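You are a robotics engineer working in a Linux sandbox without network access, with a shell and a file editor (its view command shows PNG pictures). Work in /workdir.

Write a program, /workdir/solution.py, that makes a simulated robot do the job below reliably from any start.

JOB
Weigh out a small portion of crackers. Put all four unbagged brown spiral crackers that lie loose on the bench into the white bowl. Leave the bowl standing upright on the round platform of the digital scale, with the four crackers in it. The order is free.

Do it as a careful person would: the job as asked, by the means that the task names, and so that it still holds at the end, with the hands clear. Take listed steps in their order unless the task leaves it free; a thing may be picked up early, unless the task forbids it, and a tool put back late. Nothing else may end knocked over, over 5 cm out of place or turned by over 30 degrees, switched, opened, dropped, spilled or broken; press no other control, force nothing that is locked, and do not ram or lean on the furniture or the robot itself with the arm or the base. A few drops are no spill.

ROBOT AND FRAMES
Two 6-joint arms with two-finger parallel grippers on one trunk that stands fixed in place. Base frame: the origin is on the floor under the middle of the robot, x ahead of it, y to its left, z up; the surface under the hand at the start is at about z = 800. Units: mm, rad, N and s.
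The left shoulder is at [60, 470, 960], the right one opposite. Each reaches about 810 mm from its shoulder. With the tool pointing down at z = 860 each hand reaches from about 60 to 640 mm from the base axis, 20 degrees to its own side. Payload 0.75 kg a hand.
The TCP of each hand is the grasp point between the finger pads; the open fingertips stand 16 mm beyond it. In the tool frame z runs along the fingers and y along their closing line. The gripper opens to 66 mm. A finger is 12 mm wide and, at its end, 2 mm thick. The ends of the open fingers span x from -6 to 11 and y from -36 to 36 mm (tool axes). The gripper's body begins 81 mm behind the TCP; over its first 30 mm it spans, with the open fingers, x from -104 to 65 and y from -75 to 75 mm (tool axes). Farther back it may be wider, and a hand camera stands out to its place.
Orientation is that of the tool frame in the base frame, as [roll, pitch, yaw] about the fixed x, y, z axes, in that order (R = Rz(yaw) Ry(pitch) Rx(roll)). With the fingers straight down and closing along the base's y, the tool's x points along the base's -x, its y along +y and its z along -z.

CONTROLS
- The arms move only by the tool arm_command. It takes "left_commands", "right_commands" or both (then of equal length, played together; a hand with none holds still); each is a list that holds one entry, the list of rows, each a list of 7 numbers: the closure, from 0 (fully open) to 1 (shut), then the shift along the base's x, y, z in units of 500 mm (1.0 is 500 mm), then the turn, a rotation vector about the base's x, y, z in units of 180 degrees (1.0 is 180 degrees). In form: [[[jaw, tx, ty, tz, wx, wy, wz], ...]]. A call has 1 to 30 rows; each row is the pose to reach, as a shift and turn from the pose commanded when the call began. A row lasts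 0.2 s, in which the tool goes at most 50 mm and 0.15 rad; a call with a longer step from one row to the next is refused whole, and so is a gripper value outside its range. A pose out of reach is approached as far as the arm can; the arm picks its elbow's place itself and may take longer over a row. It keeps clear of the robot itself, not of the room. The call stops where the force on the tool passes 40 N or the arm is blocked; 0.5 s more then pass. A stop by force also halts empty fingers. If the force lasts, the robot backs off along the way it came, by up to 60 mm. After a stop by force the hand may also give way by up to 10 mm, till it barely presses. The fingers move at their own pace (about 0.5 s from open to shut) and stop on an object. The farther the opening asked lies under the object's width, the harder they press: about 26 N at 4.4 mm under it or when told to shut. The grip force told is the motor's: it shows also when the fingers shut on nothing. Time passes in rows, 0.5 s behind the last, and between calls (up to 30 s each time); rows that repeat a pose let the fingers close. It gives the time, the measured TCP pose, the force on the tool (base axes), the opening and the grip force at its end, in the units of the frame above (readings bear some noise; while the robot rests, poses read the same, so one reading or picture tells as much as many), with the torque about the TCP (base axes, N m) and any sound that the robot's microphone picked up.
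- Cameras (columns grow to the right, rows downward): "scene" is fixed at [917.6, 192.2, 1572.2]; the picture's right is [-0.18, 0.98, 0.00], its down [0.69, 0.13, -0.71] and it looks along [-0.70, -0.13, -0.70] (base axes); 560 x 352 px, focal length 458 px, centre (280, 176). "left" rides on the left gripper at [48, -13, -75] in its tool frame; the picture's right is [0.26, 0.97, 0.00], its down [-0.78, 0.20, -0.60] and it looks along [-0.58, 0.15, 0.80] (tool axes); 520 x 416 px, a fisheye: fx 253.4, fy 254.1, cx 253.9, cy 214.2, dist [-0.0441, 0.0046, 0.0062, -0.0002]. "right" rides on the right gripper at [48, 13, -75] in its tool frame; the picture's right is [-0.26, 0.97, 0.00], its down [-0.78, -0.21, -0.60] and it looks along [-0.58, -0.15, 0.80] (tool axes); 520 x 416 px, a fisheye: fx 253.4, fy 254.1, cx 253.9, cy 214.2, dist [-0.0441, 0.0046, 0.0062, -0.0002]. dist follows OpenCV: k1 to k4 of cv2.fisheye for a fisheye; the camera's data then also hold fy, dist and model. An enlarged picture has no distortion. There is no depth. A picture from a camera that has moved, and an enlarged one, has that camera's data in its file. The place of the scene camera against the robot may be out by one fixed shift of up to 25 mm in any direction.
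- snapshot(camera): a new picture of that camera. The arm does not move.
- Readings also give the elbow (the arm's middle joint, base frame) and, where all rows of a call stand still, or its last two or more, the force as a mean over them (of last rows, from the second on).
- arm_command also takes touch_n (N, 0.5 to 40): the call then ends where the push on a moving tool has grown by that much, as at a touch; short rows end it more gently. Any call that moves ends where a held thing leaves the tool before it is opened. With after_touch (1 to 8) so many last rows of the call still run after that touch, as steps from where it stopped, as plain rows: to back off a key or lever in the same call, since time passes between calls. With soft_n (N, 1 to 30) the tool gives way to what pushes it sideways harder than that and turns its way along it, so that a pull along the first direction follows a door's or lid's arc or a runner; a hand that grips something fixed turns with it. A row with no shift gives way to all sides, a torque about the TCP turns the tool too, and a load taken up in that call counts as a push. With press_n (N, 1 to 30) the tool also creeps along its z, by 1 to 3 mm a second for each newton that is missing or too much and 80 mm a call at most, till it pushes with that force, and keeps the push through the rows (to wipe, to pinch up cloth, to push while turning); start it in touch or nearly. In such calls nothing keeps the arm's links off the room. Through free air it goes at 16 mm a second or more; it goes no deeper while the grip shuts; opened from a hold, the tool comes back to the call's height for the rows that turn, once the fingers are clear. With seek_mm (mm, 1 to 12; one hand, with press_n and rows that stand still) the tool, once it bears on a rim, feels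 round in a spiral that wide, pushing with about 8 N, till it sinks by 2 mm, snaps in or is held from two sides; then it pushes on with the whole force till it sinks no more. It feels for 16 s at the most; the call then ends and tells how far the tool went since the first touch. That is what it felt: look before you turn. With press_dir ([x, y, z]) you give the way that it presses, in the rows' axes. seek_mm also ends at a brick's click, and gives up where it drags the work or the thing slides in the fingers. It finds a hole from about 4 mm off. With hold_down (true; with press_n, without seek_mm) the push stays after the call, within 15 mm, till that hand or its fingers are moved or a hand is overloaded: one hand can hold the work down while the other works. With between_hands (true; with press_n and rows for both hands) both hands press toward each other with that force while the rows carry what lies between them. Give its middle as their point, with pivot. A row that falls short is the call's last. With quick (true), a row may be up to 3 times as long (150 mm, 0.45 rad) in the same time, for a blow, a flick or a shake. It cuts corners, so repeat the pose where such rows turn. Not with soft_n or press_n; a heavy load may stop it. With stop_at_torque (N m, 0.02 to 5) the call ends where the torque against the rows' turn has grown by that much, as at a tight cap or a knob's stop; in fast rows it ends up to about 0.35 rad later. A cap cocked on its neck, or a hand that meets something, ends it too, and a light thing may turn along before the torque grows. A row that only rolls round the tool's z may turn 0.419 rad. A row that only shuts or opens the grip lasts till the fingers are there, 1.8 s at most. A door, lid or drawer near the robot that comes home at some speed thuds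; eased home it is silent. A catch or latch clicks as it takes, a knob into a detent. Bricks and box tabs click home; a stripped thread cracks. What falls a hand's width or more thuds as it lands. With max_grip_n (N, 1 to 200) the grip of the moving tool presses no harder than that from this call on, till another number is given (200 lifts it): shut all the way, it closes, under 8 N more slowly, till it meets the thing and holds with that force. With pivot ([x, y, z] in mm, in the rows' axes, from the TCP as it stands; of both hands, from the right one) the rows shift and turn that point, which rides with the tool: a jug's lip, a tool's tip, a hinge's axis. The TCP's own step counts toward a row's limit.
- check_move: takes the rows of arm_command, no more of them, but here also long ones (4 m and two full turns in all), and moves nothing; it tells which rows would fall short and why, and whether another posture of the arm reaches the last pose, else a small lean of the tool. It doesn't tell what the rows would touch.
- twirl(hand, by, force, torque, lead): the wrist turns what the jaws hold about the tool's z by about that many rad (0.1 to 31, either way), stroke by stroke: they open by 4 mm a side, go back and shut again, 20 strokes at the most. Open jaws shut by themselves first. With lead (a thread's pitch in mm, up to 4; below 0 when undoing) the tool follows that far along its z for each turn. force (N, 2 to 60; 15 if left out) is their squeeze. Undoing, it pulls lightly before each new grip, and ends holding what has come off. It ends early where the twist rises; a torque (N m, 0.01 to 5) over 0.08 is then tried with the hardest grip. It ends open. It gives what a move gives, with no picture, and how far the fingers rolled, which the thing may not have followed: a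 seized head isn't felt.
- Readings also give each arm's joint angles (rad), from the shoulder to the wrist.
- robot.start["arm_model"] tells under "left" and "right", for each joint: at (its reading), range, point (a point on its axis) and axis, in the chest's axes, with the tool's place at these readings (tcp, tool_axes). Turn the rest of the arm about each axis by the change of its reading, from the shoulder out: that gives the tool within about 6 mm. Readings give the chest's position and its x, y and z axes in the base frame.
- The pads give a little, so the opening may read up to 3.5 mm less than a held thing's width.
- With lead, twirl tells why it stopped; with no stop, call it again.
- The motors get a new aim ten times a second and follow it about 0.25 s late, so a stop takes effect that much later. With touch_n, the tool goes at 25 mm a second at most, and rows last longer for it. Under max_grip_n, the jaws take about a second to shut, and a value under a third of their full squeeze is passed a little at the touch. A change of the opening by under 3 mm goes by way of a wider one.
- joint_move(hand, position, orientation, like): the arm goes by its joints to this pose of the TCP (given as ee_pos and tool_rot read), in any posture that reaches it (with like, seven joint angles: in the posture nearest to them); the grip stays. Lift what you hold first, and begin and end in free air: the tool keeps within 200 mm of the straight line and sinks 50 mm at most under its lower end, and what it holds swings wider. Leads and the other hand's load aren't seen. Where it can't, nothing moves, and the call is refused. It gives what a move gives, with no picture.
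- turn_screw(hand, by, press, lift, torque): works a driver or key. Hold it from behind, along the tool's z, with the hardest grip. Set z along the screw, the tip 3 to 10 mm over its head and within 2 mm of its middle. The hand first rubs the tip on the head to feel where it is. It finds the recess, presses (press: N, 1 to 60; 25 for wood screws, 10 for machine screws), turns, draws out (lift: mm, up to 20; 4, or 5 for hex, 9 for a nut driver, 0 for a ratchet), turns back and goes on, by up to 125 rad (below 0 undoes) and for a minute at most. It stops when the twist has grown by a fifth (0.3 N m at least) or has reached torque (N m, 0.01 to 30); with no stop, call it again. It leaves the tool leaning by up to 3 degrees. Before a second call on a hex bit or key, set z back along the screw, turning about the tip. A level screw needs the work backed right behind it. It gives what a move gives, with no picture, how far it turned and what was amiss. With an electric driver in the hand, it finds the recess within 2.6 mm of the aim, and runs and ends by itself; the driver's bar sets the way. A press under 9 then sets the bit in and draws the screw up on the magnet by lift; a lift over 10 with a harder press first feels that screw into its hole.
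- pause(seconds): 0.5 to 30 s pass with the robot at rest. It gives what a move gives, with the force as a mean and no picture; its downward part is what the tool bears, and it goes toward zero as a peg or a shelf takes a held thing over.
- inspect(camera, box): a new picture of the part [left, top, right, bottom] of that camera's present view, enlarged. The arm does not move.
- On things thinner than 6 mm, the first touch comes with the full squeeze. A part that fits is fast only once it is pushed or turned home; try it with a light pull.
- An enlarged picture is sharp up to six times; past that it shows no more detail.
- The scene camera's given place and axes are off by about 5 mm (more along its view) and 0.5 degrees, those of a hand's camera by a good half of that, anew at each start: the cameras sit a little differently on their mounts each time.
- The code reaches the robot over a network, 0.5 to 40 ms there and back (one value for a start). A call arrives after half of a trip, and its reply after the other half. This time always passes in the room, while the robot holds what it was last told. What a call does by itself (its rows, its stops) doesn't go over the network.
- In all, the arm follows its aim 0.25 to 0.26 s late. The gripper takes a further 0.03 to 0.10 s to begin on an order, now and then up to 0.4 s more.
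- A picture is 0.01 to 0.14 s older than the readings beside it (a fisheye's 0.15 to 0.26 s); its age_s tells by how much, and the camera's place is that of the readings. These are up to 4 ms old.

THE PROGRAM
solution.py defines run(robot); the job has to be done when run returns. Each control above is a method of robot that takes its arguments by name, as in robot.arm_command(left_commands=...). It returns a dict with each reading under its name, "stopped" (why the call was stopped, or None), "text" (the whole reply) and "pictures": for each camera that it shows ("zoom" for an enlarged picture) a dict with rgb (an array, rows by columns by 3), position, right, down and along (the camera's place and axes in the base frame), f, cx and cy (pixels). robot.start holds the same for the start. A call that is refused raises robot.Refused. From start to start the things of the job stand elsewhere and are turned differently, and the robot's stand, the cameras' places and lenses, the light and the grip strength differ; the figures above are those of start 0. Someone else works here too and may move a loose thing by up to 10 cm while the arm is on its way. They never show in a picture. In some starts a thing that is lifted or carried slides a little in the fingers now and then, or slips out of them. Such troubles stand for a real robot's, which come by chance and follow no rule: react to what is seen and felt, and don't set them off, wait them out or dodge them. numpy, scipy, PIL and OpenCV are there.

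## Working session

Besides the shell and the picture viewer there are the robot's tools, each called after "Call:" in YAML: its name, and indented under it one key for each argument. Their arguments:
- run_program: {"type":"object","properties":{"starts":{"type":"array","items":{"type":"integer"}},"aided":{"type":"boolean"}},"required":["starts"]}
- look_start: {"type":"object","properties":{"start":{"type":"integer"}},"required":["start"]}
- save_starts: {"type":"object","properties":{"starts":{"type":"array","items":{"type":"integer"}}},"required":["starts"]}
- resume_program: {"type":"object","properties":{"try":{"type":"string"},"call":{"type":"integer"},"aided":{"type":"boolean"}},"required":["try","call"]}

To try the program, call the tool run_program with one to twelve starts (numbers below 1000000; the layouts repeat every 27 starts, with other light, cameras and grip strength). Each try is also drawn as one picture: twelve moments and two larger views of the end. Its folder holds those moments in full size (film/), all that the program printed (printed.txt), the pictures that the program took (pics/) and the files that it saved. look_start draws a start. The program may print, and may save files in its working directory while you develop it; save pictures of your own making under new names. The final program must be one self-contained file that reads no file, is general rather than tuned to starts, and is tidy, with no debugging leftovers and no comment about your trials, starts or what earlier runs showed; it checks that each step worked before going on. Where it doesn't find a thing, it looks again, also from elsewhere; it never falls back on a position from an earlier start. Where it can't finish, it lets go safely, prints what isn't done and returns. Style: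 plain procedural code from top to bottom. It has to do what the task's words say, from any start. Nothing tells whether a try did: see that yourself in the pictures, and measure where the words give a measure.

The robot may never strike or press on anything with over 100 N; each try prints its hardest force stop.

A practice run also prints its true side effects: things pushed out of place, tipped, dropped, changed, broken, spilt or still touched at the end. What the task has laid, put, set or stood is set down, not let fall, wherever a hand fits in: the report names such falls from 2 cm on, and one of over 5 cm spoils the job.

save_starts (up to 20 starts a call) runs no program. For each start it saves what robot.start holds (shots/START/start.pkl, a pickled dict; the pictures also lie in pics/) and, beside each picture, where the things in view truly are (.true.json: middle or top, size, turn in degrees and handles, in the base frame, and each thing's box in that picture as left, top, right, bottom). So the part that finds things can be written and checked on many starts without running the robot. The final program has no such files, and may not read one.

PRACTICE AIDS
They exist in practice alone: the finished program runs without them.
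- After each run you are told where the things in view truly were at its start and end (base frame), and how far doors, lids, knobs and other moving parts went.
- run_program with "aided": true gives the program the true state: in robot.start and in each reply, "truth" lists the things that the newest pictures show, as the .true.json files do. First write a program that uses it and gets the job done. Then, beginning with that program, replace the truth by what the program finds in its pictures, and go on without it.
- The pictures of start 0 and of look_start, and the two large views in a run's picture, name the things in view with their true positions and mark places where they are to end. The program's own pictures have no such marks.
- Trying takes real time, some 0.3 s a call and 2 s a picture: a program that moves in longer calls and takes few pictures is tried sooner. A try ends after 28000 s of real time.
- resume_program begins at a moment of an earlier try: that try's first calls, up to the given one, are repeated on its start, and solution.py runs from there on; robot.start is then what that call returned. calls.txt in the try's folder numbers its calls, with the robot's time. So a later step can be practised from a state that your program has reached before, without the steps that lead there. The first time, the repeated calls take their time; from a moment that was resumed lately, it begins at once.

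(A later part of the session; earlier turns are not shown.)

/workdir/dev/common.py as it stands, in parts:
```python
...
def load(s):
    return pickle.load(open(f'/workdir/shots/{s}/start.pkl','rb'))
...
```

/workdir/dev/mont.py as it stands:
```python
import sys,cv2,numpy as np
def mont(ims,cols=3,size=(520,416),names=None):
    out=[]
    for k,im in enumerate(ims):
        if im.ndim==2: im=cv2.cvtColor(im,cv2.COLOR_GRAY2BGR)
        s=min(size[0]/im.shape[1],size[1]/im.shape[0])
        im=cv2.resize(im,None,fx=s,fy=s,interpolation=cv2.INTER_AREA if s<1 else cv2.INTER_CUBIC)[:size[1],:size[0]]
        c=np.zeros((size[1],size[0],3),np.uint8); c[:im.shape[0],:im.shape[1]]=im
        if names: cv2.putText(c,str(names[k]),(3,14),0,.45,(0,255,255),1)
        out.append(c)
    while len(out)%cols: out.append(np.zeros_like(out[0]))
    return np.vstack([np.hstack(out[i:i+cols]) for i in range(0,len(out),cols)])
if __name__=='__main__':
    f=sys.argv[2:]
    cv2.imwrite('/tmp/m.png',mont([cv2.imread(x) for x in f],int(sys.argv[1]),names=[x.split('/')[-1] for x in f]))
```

View /workdir/runs/005_start0/film.png

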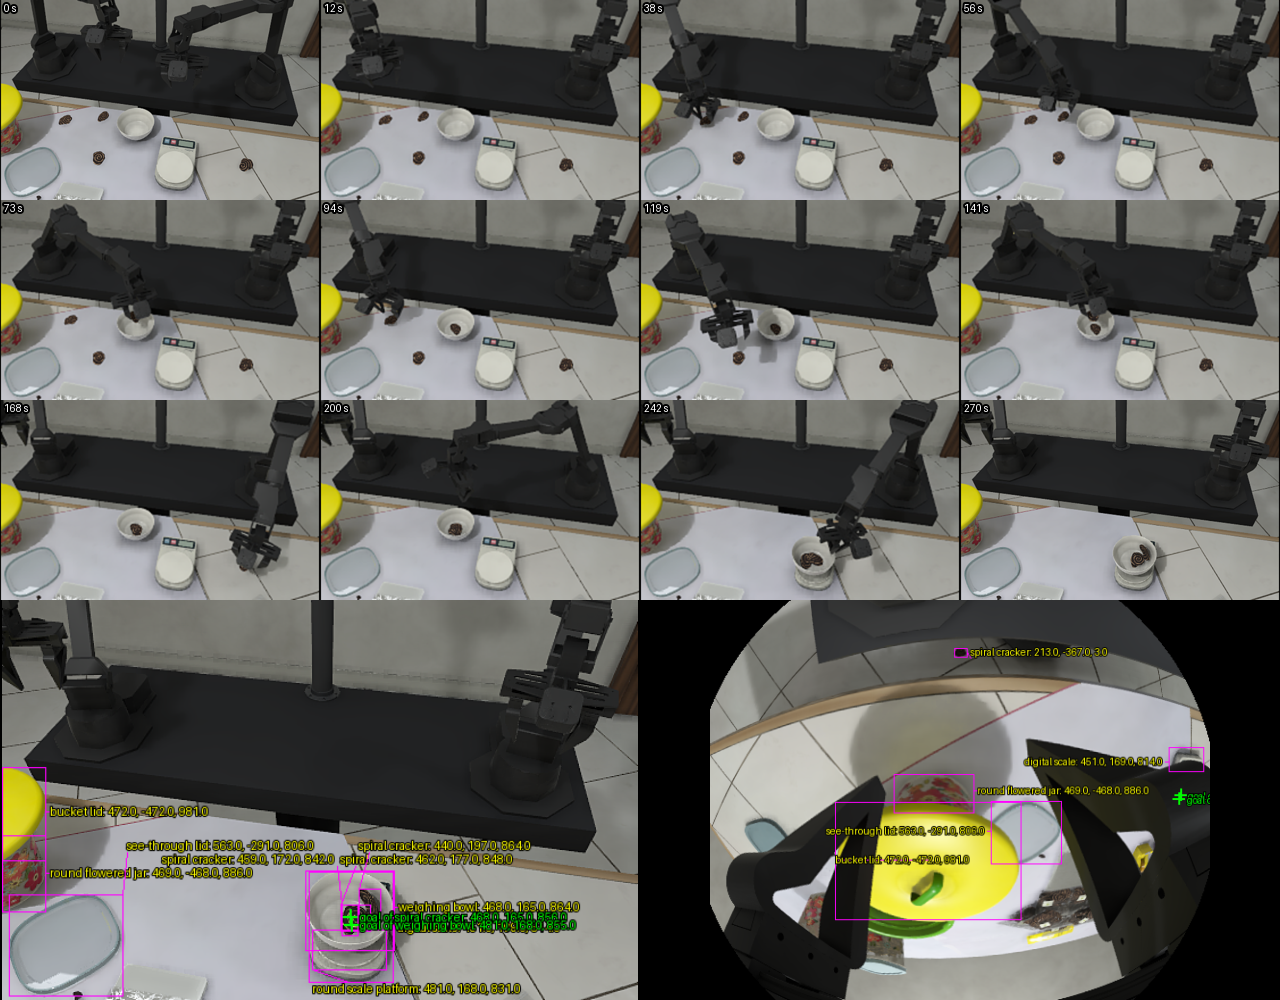

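```bash
cd /workdir/runs/005_start0; python3 -c "
import pickle
L=pickle.load(open('log.pkl','rb'))
for i in (34,35,36,37,83,84,85,86):
    print(i,L[i][0],{k:v for k,v in L[i][1].items() if 'comm' not in k}); print('\n'.join(l for l in L[i][2]['text'].split('\n') if not l.startswith('left') and not l.startswith('chest') and 'joint' not in l and 'elbow' not in l)); print()
"; cd pics; python3 /workdir/dev/mont.py 3 024_right.png 028_right.png 030_right.png 068_right.png 130_right.png 161_left.png
```

```text
34 arm_command {'max_grip_n': 14}
time_s: 38.2
right_ee_pos: [333.8, -284.2, 817.4]
right_tool_rot: [3.131, 0.04, 2.956]
right_wrist_force: [-2.9, -0.5, 8.1]
right_mean force: [-3.09, -0.82, 6.9]
right_ft_torque: [0.12, -0.11, 0.03]
right_finger_gap: 44.4
right_finger_force: 12.3

35 arm_command {}
time_s: 40.5
right_ee_pos: [319.4, -292.5, 908.0]
right_tool_rot: [-3.133, 0.019, 2.951]
right_wrist_force: [0.1, 0.2, -10.7]
right_ft_torque: [0.17, -0.36, 0.04]
right_finger_gap: 44.4
right_finger_force: 12.4

36 arm_command {}
time_s: 42.0
right_ee_pos: [321.9, -255.9, 913.8]
right_tool_rot: [-3.138, 0.011, 3.002]
right_wrist_force: [11.5, 9.9, -0.4]
right_ft_torque: [-0.13, 0.31, -0.09]
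right_finger_gap: 24.4
right_finger_force: 0.1
stopped in row 5 (right hand): the held thing left the tool; the commanded pose is now the measured one

37 arm_command {}
time_s: 43.5
right_ee_pos: [321.9, -259.3, 914.1]
right_tool_rot: [-3.136, 0.017, 3.0]
right_wrist_force: [9.0, 6.4, -3.7]
right_mean force: [9.81, 7.94, -2.09]
right_ft_torque: [0.03, 0.13, -0.01]
right_finger_gap: 65.6
right_finger_force: 0.1

83 arm_command {'max_grip_n': 14}
time_s: 107.1
right_ee_pos: [330.6, -263.3, 817.2]
right_tool_rot: [3.135, -0.029, 2.814]
right_wrist_force: [-1.2, 1.7, 10.9]
right_mean force: [-3.08, -0.36, 8.92]
right_ft_torque: [-0.08, 0.27, 0.07]
right_finger_gap: 44.2
right_finger_force: 13.3

84 arm_command {}
time_s: 109.4
right_ee_pos: [326.0, -270.5, 910.5]
right_tool_rot: [-3.121, -0.033, 2.813]
right_wrist_force: [-0.3, -0.4, -10.8]
right_ft_torque: [0.26, -0.24, -0.02]
right_finger_gap: 44.4
right_finger_force: 12.2

85 arm_command {}
time_s: 110.9
right_ee_pos: [330.7, -239.9, 915.9]
right_tool_rot: [-3.133, -0.03, 2.841]
right_wrist_force: [13.0, 11.5, -1.0]
right_ft_torque: [-0.2, 0.36, -0.07]
right_finger_gap: 25.7
right_finger_force: 0.0
heard: thud, thud
stopped in row 4 (right hand): the held thing left the tool; the commanded pose is now the measured one

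86 arm_command {}
time_s: 112.2
right_ee_pos: [330.4, -240.8, 915.7]
right_tool_rot: [-3.135, -0.028, 2.843]
right_wrist_force: [12.5, 10.4, -1.1]
right_mean force: [12.73, 10.89, -0.81]
right_ft_torque: [-0.15, 0.33, -0.03]
right_finger_gap: 65.6
right_finger_force: 0.1
```

View /tmp/m.png

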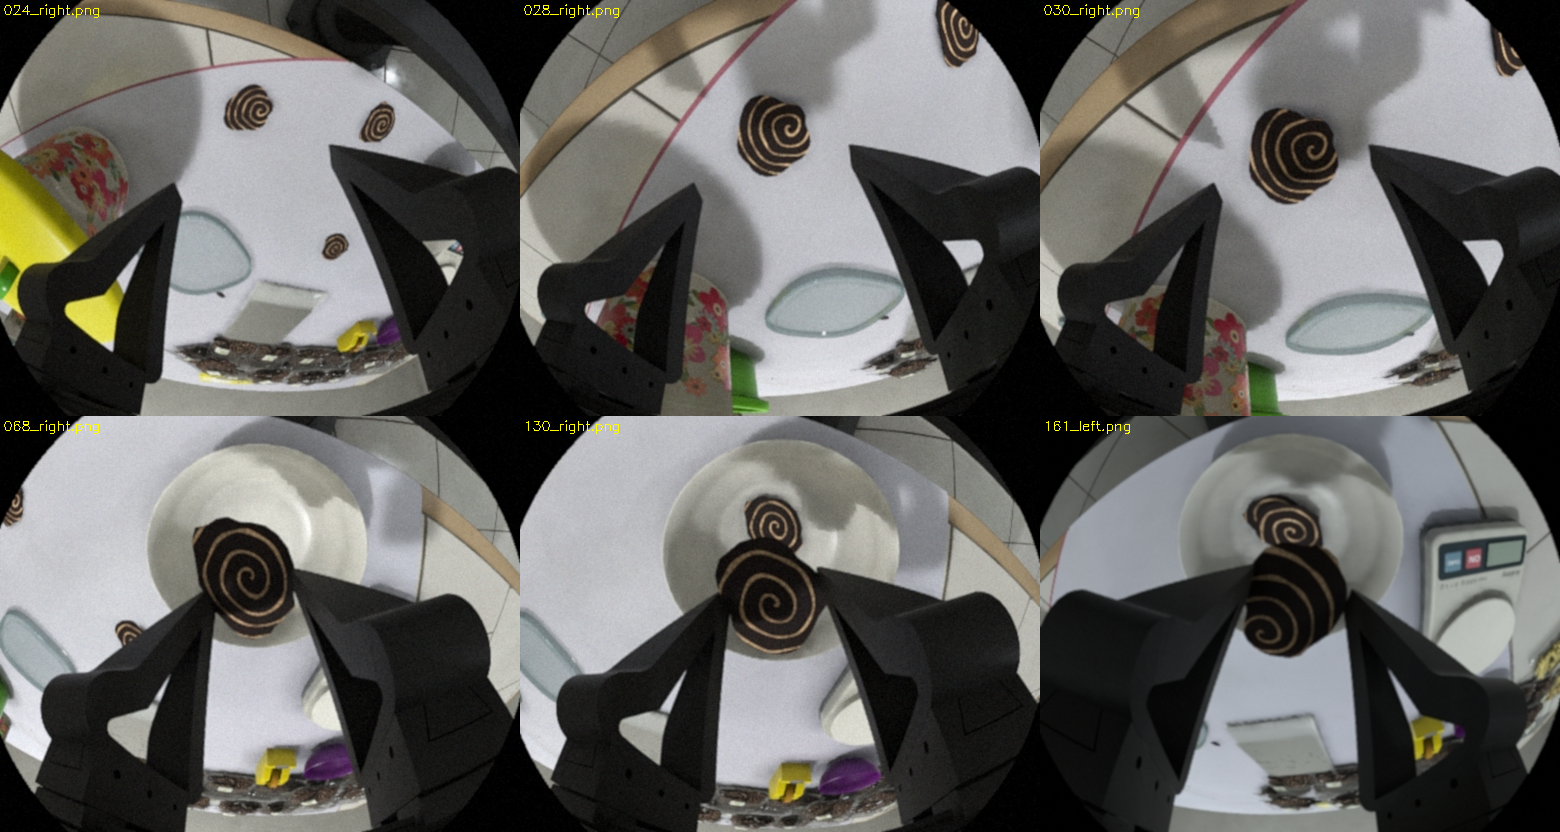

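```bash
cd /workdir; cat > solution.py <<'E'
import numpy as np, pickle
def run(robot):
    h='right'
    def go(jaw,d,n=1,**k):
        rows=[[jaw]+list(np.array(d)*(i+1)/n/500)+[0,0,0] for i in range(n)]
        r=robot.arm_command(right_commands=[rows+[rows[-1]]],**k)
        print(r['time_s'],r['right_ee_pos'],r['right_wrist_force'],r['right_finger_gap'],r['right_finger_force'],r['stopped']); return r
    def see():
        r=robot.inspect(camera=h,box=[170,90,350,234])
        print([(t['centre'],t['tilt'],t['size']) for t in r['truth'] if 'spiral' in t['name']])
    see()
    go(1,[0,0,0],2,max_grip_n=14); see()
    go(1,[0,0,30],3); see()
    for i in range(6):
        go(1,[0,0,0],2); see()
E
```

```text
(no output)
```

Call:
resume_program:
  try: "005_start0"
  call: 33
  aided: true

```text
start 0: the program ran to its end; ended at 47 s after 17 calls; force stops 0; side effects: loose cracker is still touched; picture: runs/006_start0/film.png
truly, at the start (base frame, mm): spiral cracker middle [474.0, -95.0, 802.0], turned -157.0 degrees; weighing bowl middle [335.0, 4.0, 828.0], turned 20.0 degrees; spiral cracker middle [287.0, -144.0, 803.0], turned 173.0 degrees; spiral cracker middle [334.0, -285.0, 803.0], turned -28.0 degrees; spiral cracker middle [412.0, 405.0, 803.0], turned -31.0 degrees; round scale platform middle [480.0, 170.0, 831.0], turned -90.0 degrees; power key middle [380.0, 151.0, 826.0], slid to -0.0 (shut 0.0, open 2.0); tare key middle [380.0, 128.0, 826.0], slid to -0.0 (shut 0.0, open 2.0); digital scale middle [450.0, 170.0, 814.0], turned -90.0 degrees; label bowl middle [672.0, 243.0, 822.0], turned -90.0 degrees; snack label middle [676.0, 241.0, 810.0], turned -112.0 degrees; see-through lid middle [563.0, -291.0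, 806.0], turned -42.0 degrees
truly, at the end (base frame, mm): spiral cracker middle [474.0, -95.0, 802.0], turned -157.0 degrees; weighing bowl middle [335.0, 4.0, 828.0], turned 20.0 degrees; spiral cracker middle [287.0, -144.0, 803.0], turned 173.0 degrees; spiral cracker middle [330.0, -286.0, 820.0], turned -27.0 degrees; spiral cracker middle [412.0, 405.0, 803.0], turned -31.0 degrees; round scale platform middle [480.0, 170.0, 831.0], turned -90.0 degrees; round flowered jar middle [469.0, -468.0, 886.0], turned 110.0 degrees; see-through lid middle [563.0, -291.0, 806.0], turned -42.0 degrees; bucket lid middle [472.0, -472.0, 981.0], turned -90.0 degrees; cracker crumb middle [645.0, -226.0, 803.0], turned -90.0 degrees; power key middle [380.0, 151.0, 826.0], slid to -0.0 (shut 0.0, open 2.0); zip bag bundle middle [697.0, -109.0, 806.0], turned -91.0 degrees; tare key middle [380.0, 128.0, 826.0], slid to -0.0 (shut 0.0, open 2.0); digital scale middle [450.0, 170.0, 814.0], turned -90.0 degrees; zip bag middle [713.0, -111.0, 813.0]; zip bag middle [719.0, -112.0, 813.0]
truly, parts that move: power key slides from 0 (shut) to 2 (open) mm: -0 at the start, -0 to -0 on the way, -0 at the end; tare key slides from 0 (shut) to 2 (open) mm: -0 at the start, -0 to -0 on the way, -0 at the end; tape roll turns from 0 (shut) to 360 (open) degrees: 0 at the start, 0 to 0 on the way, 0 at the end
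[([474.0, -95.0, 802.0], 0, [57.0, 41.0, 5.0]), ([287.0, -144.0, 803.0], 0, [58.0, 37.0, 5.0]), ([334.0, -285.0, 803.0], 0, [55.0, 44.0, 5.0]), ([412.0, 405.0, 803.0], 0, [58.0, 40.0, 6.0])]
38.2 [333.5, -284.0, 817.4] [-3.9, -1.9, 7.3] 44.4 12.3 None
[([474.0, -95.0, 802.0], 0, [57.0, 41.0, 5.0]), ([287.0, -144.0, 803.0], 0, [58.0, 37.0, 5.0]), ([334.0, -281.0, 803.0], 0, [55.0, 44.0, 5.0]), ([412.0, 405.0, 803.0], 0, [58.0, 40.0, 6.0])]
39.6 [327.1, -289.9, 832.3] [-1.6, 0.3, -12.0] 44.7 11.9 None
[([474.0, -95.0, 802.0], 0, [57.0, 41.0, 5.0]), ([287.0, -144.0, 803.0], 0, [58.0, 37.0, 5.0]), ([328.0, -288.0, 817.0], 2, [55.0, 44.0, 5.0]), ([412.0, 405.0, 803.0], 0, [58.0, 40.0, 6.0])]
40.8 [327.7, -289.3, 832.9] [-0.5, -0.2, -10.2] 44.7 12.5 None
[([474.0, -95.0, 802.0], 0, [57.0, 41.0, 5.0]), ([287.0, -144.0, 803.0], 0, [58.0, 37.0, 5.0]), ([329.0, -287.0, 818.0], 2, [55.0, 44.0, 5.0]), ([412.0, 405.0, 803.0], 0, [58.0, 40.0, 6.0])]
42.0 [328.1, -289.1, 833.2] [-0.8, 0.1, -9.2] 44.7 12.6 None
[([474.0, -95.0, 802.0], 0, [57.0, 41.0, 5.0]), ([287.0, -144.0, 803.0], 0, [58.0, 37.0, 5.0]), ([329.0, -287.0, 819.0], 2, [55.0, 44.0, 5.0]), ([412.0, 405.0, 803.0], 0, [58.0, 40.0, 6.0])]
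43.1 [328.5, -288.6, 833.7] [1.5, -0.1, -9.9] 44.7 12.5 None
[([474.0, -95.0, 802.0], 0, [57.0, 41.0, 5.0]), ([287.0, -144.0, 803.0], 0, [58.0, 37.0, 5.0]), ([330.0, -287.0, 819.0], 2, [55.0, 44.0, 5.0]), ([412.0, 405.0, 803.0], 0, [58.0, 40.0, 6.0])]
44.3 [328.8, -288.4, 834.0] [0.8, 1.2, -9.4] 44.7 12.2 None
[([474.0, -95.0, 802.0], 0, [57.0, 41.0, 5.0]), ([287.0, -144.0, 803.0], 0, [58.0, 37.0, 5.0]), ([330.0, -286.0, 819.0], 2, [55.0, 44.0, 5.0]), ([412.0, 405.0, 803.0], 0, [58.0, 40.0, 6.0])]
45.5 [328.8, -288.7, 834.1] [1.9, 1.1, -8.0] 44.7 12.1 None
[([474.0, -95.0, 802.0], 0, [57.0, 41.0, 5.0]), ([287.0, -144.0, 803.0], 0, [58.0, 37.0, 5.0]), ([330.0, -286.0, 820.0], 2, [55.0, 44.0, 5.0]), ([412.0, 405.0, 803.0], 0, [58.0, 40.0, 6.0])]
46.6 [329.1, -288.5, 834.4] [1.1, 1.3, -8.9] 44.7 12.9 None
[([474.0, -95.0, 802.0], 0, [57.0, 41.0, 5.0]), ([287.0, -144.0, 803.0], 0, [58.0, 37.0, 5.0]), ([330.0, -286.0, 820.0], 2, [55.0, 44.0, 5.0]), ([412.0, 405.0, 803.0], 0, [58.0, 40.0, 6.0])]
```

```bash
cd /workdir/runs/006_start0/pics; ls; python3 /workdir/dev/mont.py 3 $(ls *zoom*.png | sed -n '1p;2p;3p')
```

```text
040_zoom.json
040_zoom.png
043_zoom.json
043_zoom.png
045_zoom.json
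045_zoom.png
047_zoom.json
047_zoom.png
049_zoom.json
049_zoom.png
051_zoom.json
051_zoom.png
054_zoom.json
054_zoom.png
056_zoom.json
056_zoom.png
058_zoom.json
058_zoom.png
```

View /tmp/m.png

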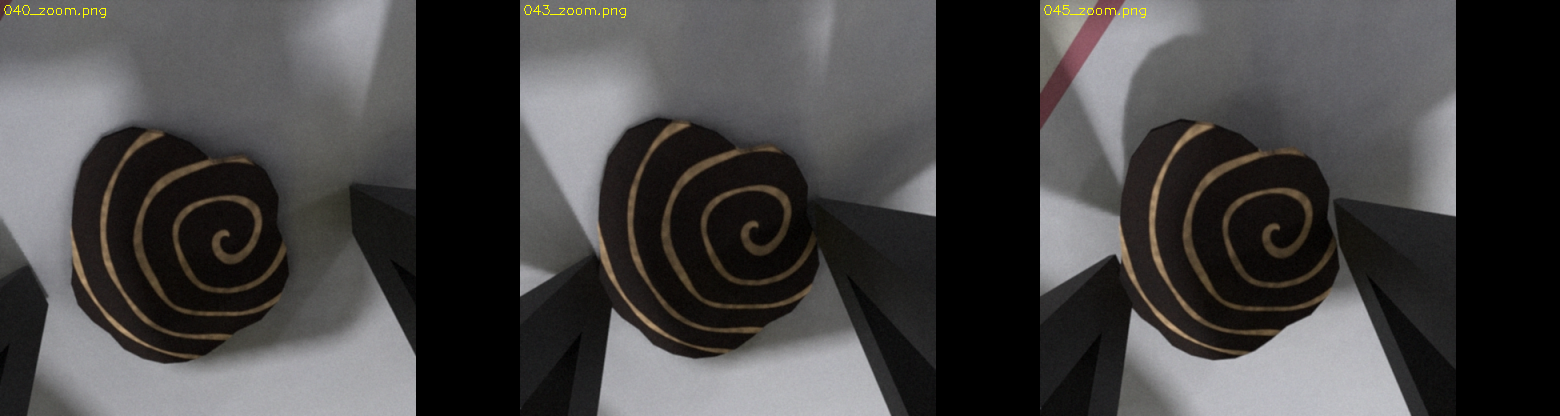

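```bash
cd /workdir; cat > solution.py <<'E'
import numpy as np, pickle
def run(robot):
    h='right'
    def go(jaw,d,n=1,**k):
        rows=[[jaw]+list(np.array(d)*(i+1)/n/500)+[0,0,0] for i in range(n)]
        r=robot.arm_command(right_commands=[rows+[rows[-1]]],**k)
        print(r['time_s'],r['right_ee_pos'],r['right_wrist_force'],r['right_finger_gap'],r['right_finger_force'],r['stopped']); return r
    def see():
        r=robot.inspect(camera=h,box=[170,90,350,234])
        print([(t['centre'],t['tilt']) for t in r['truth'] if 'spiral' in t['name'] and t['size'][1]==44])
    go(1,[0,0,0],2,max_grip_n=14)
    go(1,[0,0,30],3); see()
    for d in ([0,60,0],[0,-60,0],[50,0,0],[-50,0,0],[0,80,0],[0,-40,0]):
        if go(1,d,2)['stopped']: break
        see()
E
```

```text
(no output)
```

Call:
resume_program:
  try: "005_start0"
  call: 33
  aided: true

```text
start 0: the program ran to its end; ended at 43 s after 8 calls; force stops 0; side effects: none; picture: runs/007_start0/film.png
truly, at the start (base frame, mm): spiral cracker middle [474.0, -95.0, 802.0], turned -157.0 degrees; weighing bowl middle [335.0, 4.0, 828.0], turned 20.0 degrees; spiral cracker middle [287.0, -144.0, 803.0], turned 173.0 degrees; spiral cracker middle [334.0, -285.0, 803.0], turned -28.0 degrees; spiral cracker middle [412.0, 405.0, 803.0], turned -31.0 degrees; round scale platform middle [480.0, 170.0, 831.0], turned -90.0 degrees; power key middle [380.0, 151.0, 826.0], slid to -0.0 (shut 0.0, open 2.0); tare key middle [380.0, 128.0, 826.0], slid to -0.0 (shut 0.0, open 2.0); digital scale middle [450.0, 170.0, 814.0], turned -90.0 degrees; label bowl middle [672.0, 243.0, 822.0], turned -90.0 degrees; snack label middle [676.0, 241.0, 810.0], turned -112.0 degrees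; see-through lid middle [563.0, -291.0, 806.0], turned -42.0 degrees
truly, at the end (base frame, mm): spiral cracker middle [474.0, -95.0, 802.0], turned -157.0 degrees; weighing bowl middle [335.0, 4.0, 828.0], turned 20.0 degrees; spiral cracker middle [287.0, -144.0, 803.0], turned 173.0 degrees; spiral cracker middle [384.0, -278.0, 803.0], turned -25.0 degrees; spiral cracker middle [412.0, 405.0, 803.0], turned -31.0 degrees; round scale platform middle [480.0, 170.0, 831.0], turned -90.0 degrees; see-through lid middle [563.0, -291.0, 806.0], turned -42.0 degrees; round flowered jar middle [469.0, -468.0, 886.0], turned 110.0 degrees; bucket lid middle [472.0, -472.0, 981.0], turned -90.0 degrees; cracker crumb middle [645.0, -226.0, 803.0], turned -90.0 degrees; zip bag bundle middle [697.0, -109.0, 806.0], turned -91.0 degrees; zip bag middle [713.0, -111.0, 813.0]; zip bag middle [719.0, -112.0, 813.0]; zip bag middle [722.0, -106.0, 812.0]; power key middle [380.0, 151.0, 826.0], slid to -0.0 (shut 0.0, open 2.0); tare key middle [380.0, 128.0, 826.0], slid to -0.0 (shut 0.0, open 2.0)
truly, parts that move: power key slides from 0 (shut) to 2 (open) mm: -0 at the start, -0 to -0 on the way, -0 at the end; tare key slides from 0 (shut) to 2 (open) mm: -0 at the start, -0 to -0 on the way, -0 at the end
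38.2 [333.8, -284.1, 817.5] [-4.6, -0.6, 7.6] 44.4 12.4 None
39.5 [327.2, -289.6, 832.3] [-2.0, -0.6, -11.2] 44.4 13.0 None
[([329.0, -288.0, 818.0], 2)]
40.7 [330.0, -228.0, 844.9] [-9.8, -11.8, -0.2] 44.4 12.5 None
[([331.0, -225.0, 830.0], 0)]
41.9 [330.1, -286.1, 836.0] [11.6, 9.8, -4.6] 44.7 12.1 None
[([332.0, -284.0, 821.0], 2)]
43.5 [379.6, -286.0, 842.5] [3.0, 2.6, 1.2] 24.6 0.0 stopped in row 3 (right hand): the held thing left the tool; the commanded pose is now the measured one
```

```bash
cd /workdir; sed -i 's/max_grip_n=14/max_grip_n=200/' solution.py
```

```text
(no output)
```

Call:
resume_program:
  try: "005_start0"
  call: 33
  aided: true

```text
start 0: the program ran to its end; ended at 46 s after 15 calls; force stops 0; side effects: loose cracker is still touched; picture: runs/008_start0/film.png
truly, at the start (base frame, mm): spiral cracker middle [474.0, -95.0, 802.0], turned -157.0 degrees; weighing bowl middle [335.0, 4.0, 828.0], turned 20.0 degrees; spiral cracker middle [287.0, -144.0, 803.0], turned 173.0 degrees; spiral cracker middle [334.0, -285.0, 803.0], turned -28.0 degrees; spiral cracker middle [412.0, 405.0, 803.0], turned -31.0 degrees; round scale platform middle [480.0, 170.0, 831.0], turned -90.0 degrees; power key middle [380.0, 151.0, 826.0], slid to -0.0 (shut 0.0, open 2.0); tare key middle [380.0, 128.0, 826.0], slid to -0.0 (shut 0.0, open 2.0); digital scale middle [450.0, 170.0, 814.0], turned -90.0 degrees; label bowl middle [672.0, 243.0, 822.0], turned -90.0 degrees; snack label middle [676.0, 241.0, 810.0], turned -112.0 degrees; see-through lid middle [563.0, -291.0, 806.0], turned -42.0 degrees
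truly, at the end (base frame, mm): spiral cracker middle [474.0, -95.0, 802.0], turned -157.0 degrees; weighing bowl middle [335.0, 4.0, 828.0], turned 20.0 degrees; spiral cracker middle [287.0, -144.0, 803.0], turned 173.0 degrees; spiral cracker middle [332.0, -244.0, 821.0], turned -27.0 degrees; spiral cracker middle [412.0, 405.0, 803.0], turned -31.0 degrees; round scale platform middle [480.0, 170.0, 831.0], turned -90.0 degrees; see-through lid middle [563.0, -291.0, 806.0], turned -42.0 degrees; round flowered jar middle [469.0, -468.0, 886.0], turned 110.0 degrees; bucket lid middle [472.0, -472.0, 981.0], turned -90.0 degrees; cracker crumb middle [645.0, -226.0, 803.0], turned -90.0 degrees; tare key middle [380.0, 128.0, 826.0], slid to -0.0 (shut 0.0, open 2.0); zip bag bundle middle [697.0, -109.0, 806.0], turned -91.0 degrees; power key middle [380.0, 151.0, 826.0], slid to -0.0 (shut 0.0, open 2.0); zip bag middle [713.0, -111.0, 813.0]; digital scale middle [450.0, 170.0, 814.0], turned -90.0 degrees; zip bag middle [719.0, -112.0, 813.0]
truly, parts that move: power key slides from 0 (shut) to 2 (open) mm: -0 at the start, -0 to -0 on the way, -0 at the end; tare key slides from 0 (shut) to 2 (open) mm: -0 at the start, -0 to -0 on the way, -0 at the end
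37.4 [333.5, -284.8, 817.6] [-2.0, -0.6, 10.1] 44.2 25.9 None
38.7 [327.7, -289.8, 832.6] [-0.8, -0.1, -10.9] 44.2 26.5 None
[([330.0, -288.0, 818.0], 2)]
39.9 [329.5, -228.6, 845.0] [-9.8, -11.9, -0.1] 44.2 26.0 None
[([331.0, -225.0, 830.0], 0)]
41.1 [329.7, -286.4, 836.9] [12.0, 8.9, -4.8] 44.2 25.9 None
[([331.0, -284.0, 822.0], 2)]
42.2 [379.8, -287.1, 842.8] [-13.0, -7.1, 1.0] 44.2 26.8 None
[([382.0, -285.0, 828.0], 1)]
43.4 [331.2, -287.3, 836.7] [14.5, 7.7, -5.0] 44.2 26.4 None
[([333.0, -285.0, 822.0], 2)]
44.6 [329.2, -209.4, 843.6] [-8.9, -10.9, 1.3] 44.2 26.3 None
[([331.0, -206.0, 828.0], 0)]
45.8 [330.1, -247.1, 835.2] [10.3, 11.6, -6.1] 44.2 26.6 None
[([332.0, -244.0, 821.0], 2)]
```

```bash
cd /workdir; sed -i 's/max_grip_n=200/max_grip_n=5/' solution.py
```

```text
(no output)
```

Call:
resume_program:
  try: "005_start0"
  call: 33
  aided: true

```text
start 0: the program ran to its end; ended at 48 s after 15 calls; force stops 0; side effects: loose cracker is still touched; picture: runs/009_start0/film.png
truly, at the start (base frame, mm): spiral cracker middle [474.0, -95.0, 802.0], turned -157.0 degrees; weighing bowl middle [335.0, 4.0, 828.0], turned 20.0 degrees; spiral cracker middle [287.0, -144.0, 803.0], turned 173.0 degrees; spiral cracker middle [334.0, -285.0, 803.0], turned -28.0 degrees; spiral cracker middle [412.0, 405.0, 803.0], turned -31.0 degrees; round scale platform middle [480.0, 170.0, 831.0], turned -90.0 degrees; power key middle [380.0, 151.0, 826.0], slid to -0.0 (shut 0.0, open 2.0); tare key middle [380.0, 128.0, 826.0], slid to -0.0 (shut 0.0, open 2.0); digital scale middle [450.0, 170.0, 814.0], turned -90.0 degrees; label bowl middle [672.0, 243.0, 822.0], turned -90.0 degrees; snack label middle [676.0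, 241.0, 810.0], turned -112.0 degrees; see-through lid middle [563.0, -291.0, 806.0], turned -42.0 degrees
truly, at the end (base frame, mm): spiral cracker middle [474.0, -95.0, 802.0], turned -157.0 degrees; weighing bowl middle [335.0, 4.0, 828.0], turned 20.0 degrees; spiral cracker middle [287.0, -144.0, 803.0], turned 173.0 degrees; spiral cracker middle [335.0, -244.0, 820.0], turned -26.0 degrees; spiral cracker middle [412.0, 405.0, 803.0], turned -31.0 degrees; round scale platform middle [480.0, 170.0, 831.0], turned -90.0 degrees; see-through lid middle [563.0, -291.0, 806.0], turned -42.0 degrees; round flowered jar middle [469.0, -468.0, 886.0], turned 110.0 degrees; bucket lid middle [472.0, -472.0, 981.0], turned -90.0 degrees; cracker crumb middle [645.0, -226.0, 803.0], turned -90.0 degrees; tare key middle [380.0, 128.0, 826.0], slid to -0.0 (shut 0.0, open 2.0); zip bag bundle middle [697.0, -109.0, 806.0], turned -91.0 degrees; power key middle [380.0, 151.0, 826.0], slid to -0.0 (shut 0.0, open 2.0); zip bag middle [713.0, -111.0, 813.0]; digital scale middle [450.0, 170.0, 814.0], turned -90.0 degrees; zip bag middle [719.0, -112.0, 813.0]
truly, parts that move: power key slides from 0 (shut) to 2 (open) mm: -0 at the start, -0 to -0 on the way, -0 at the end; tare key slides from 0 (shut) to 2 (open) mm: -0 at the start, -0 to -0 on the way, -0 at the end
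38.8 [333.6, -283.8, 817.5] [-4.3, -0.7, 7.5] 45.1 3.2 None
40.1 [327.3, -289.3, 832.3] [-2.6, 0.3, -11.1] 45.1 3.7 None
[([328.0, -287.0, 818.0], 2)]
41.3 [329.8, -228.9, 844.4] [-9.4, -10.0, 0.4] 45.1 3.1 None
[([331.0, -226.0, 829.0], 0)]
42.5 [330.4, -286.1, 836.3] [11.6, 9.8, -4.6] 45.1 2.8 None
[([331.0, -284.0, 822.0], 2)]
43.6 [379.8, -286.3, 842.4] [-13.0, -7.1, 1.0] 45.1 4.0 None
[([381.0, -284.0, 828.0], 1)]
44.8 [331.2, -287.4, 836.6] [14.6, 7.6, -5.0] 45.1 3.6 None
[([332.0, -285.0, 822.0], 2)]
46.0 [329.2, -209.6, 843.5] [-9.0, -10.9, 1.3] 45.1 3.5 None
[([330.0, -206.0, 828.0], 0)]
47.7 [330.1, -246.7, 835.4] [9.5, 10.9, -6.7] 44.4 5.2 None
[([335.0, -244.0, 820.0], 2)]
```

```bash
cd /workdir/runs/005_start0/pics; python3 /workdir/dev/mont.py 3 179_left.png 188_left.png 189_scene.png 191_left.png 226_left.png 231_left.png
```

```text
(no output)
```

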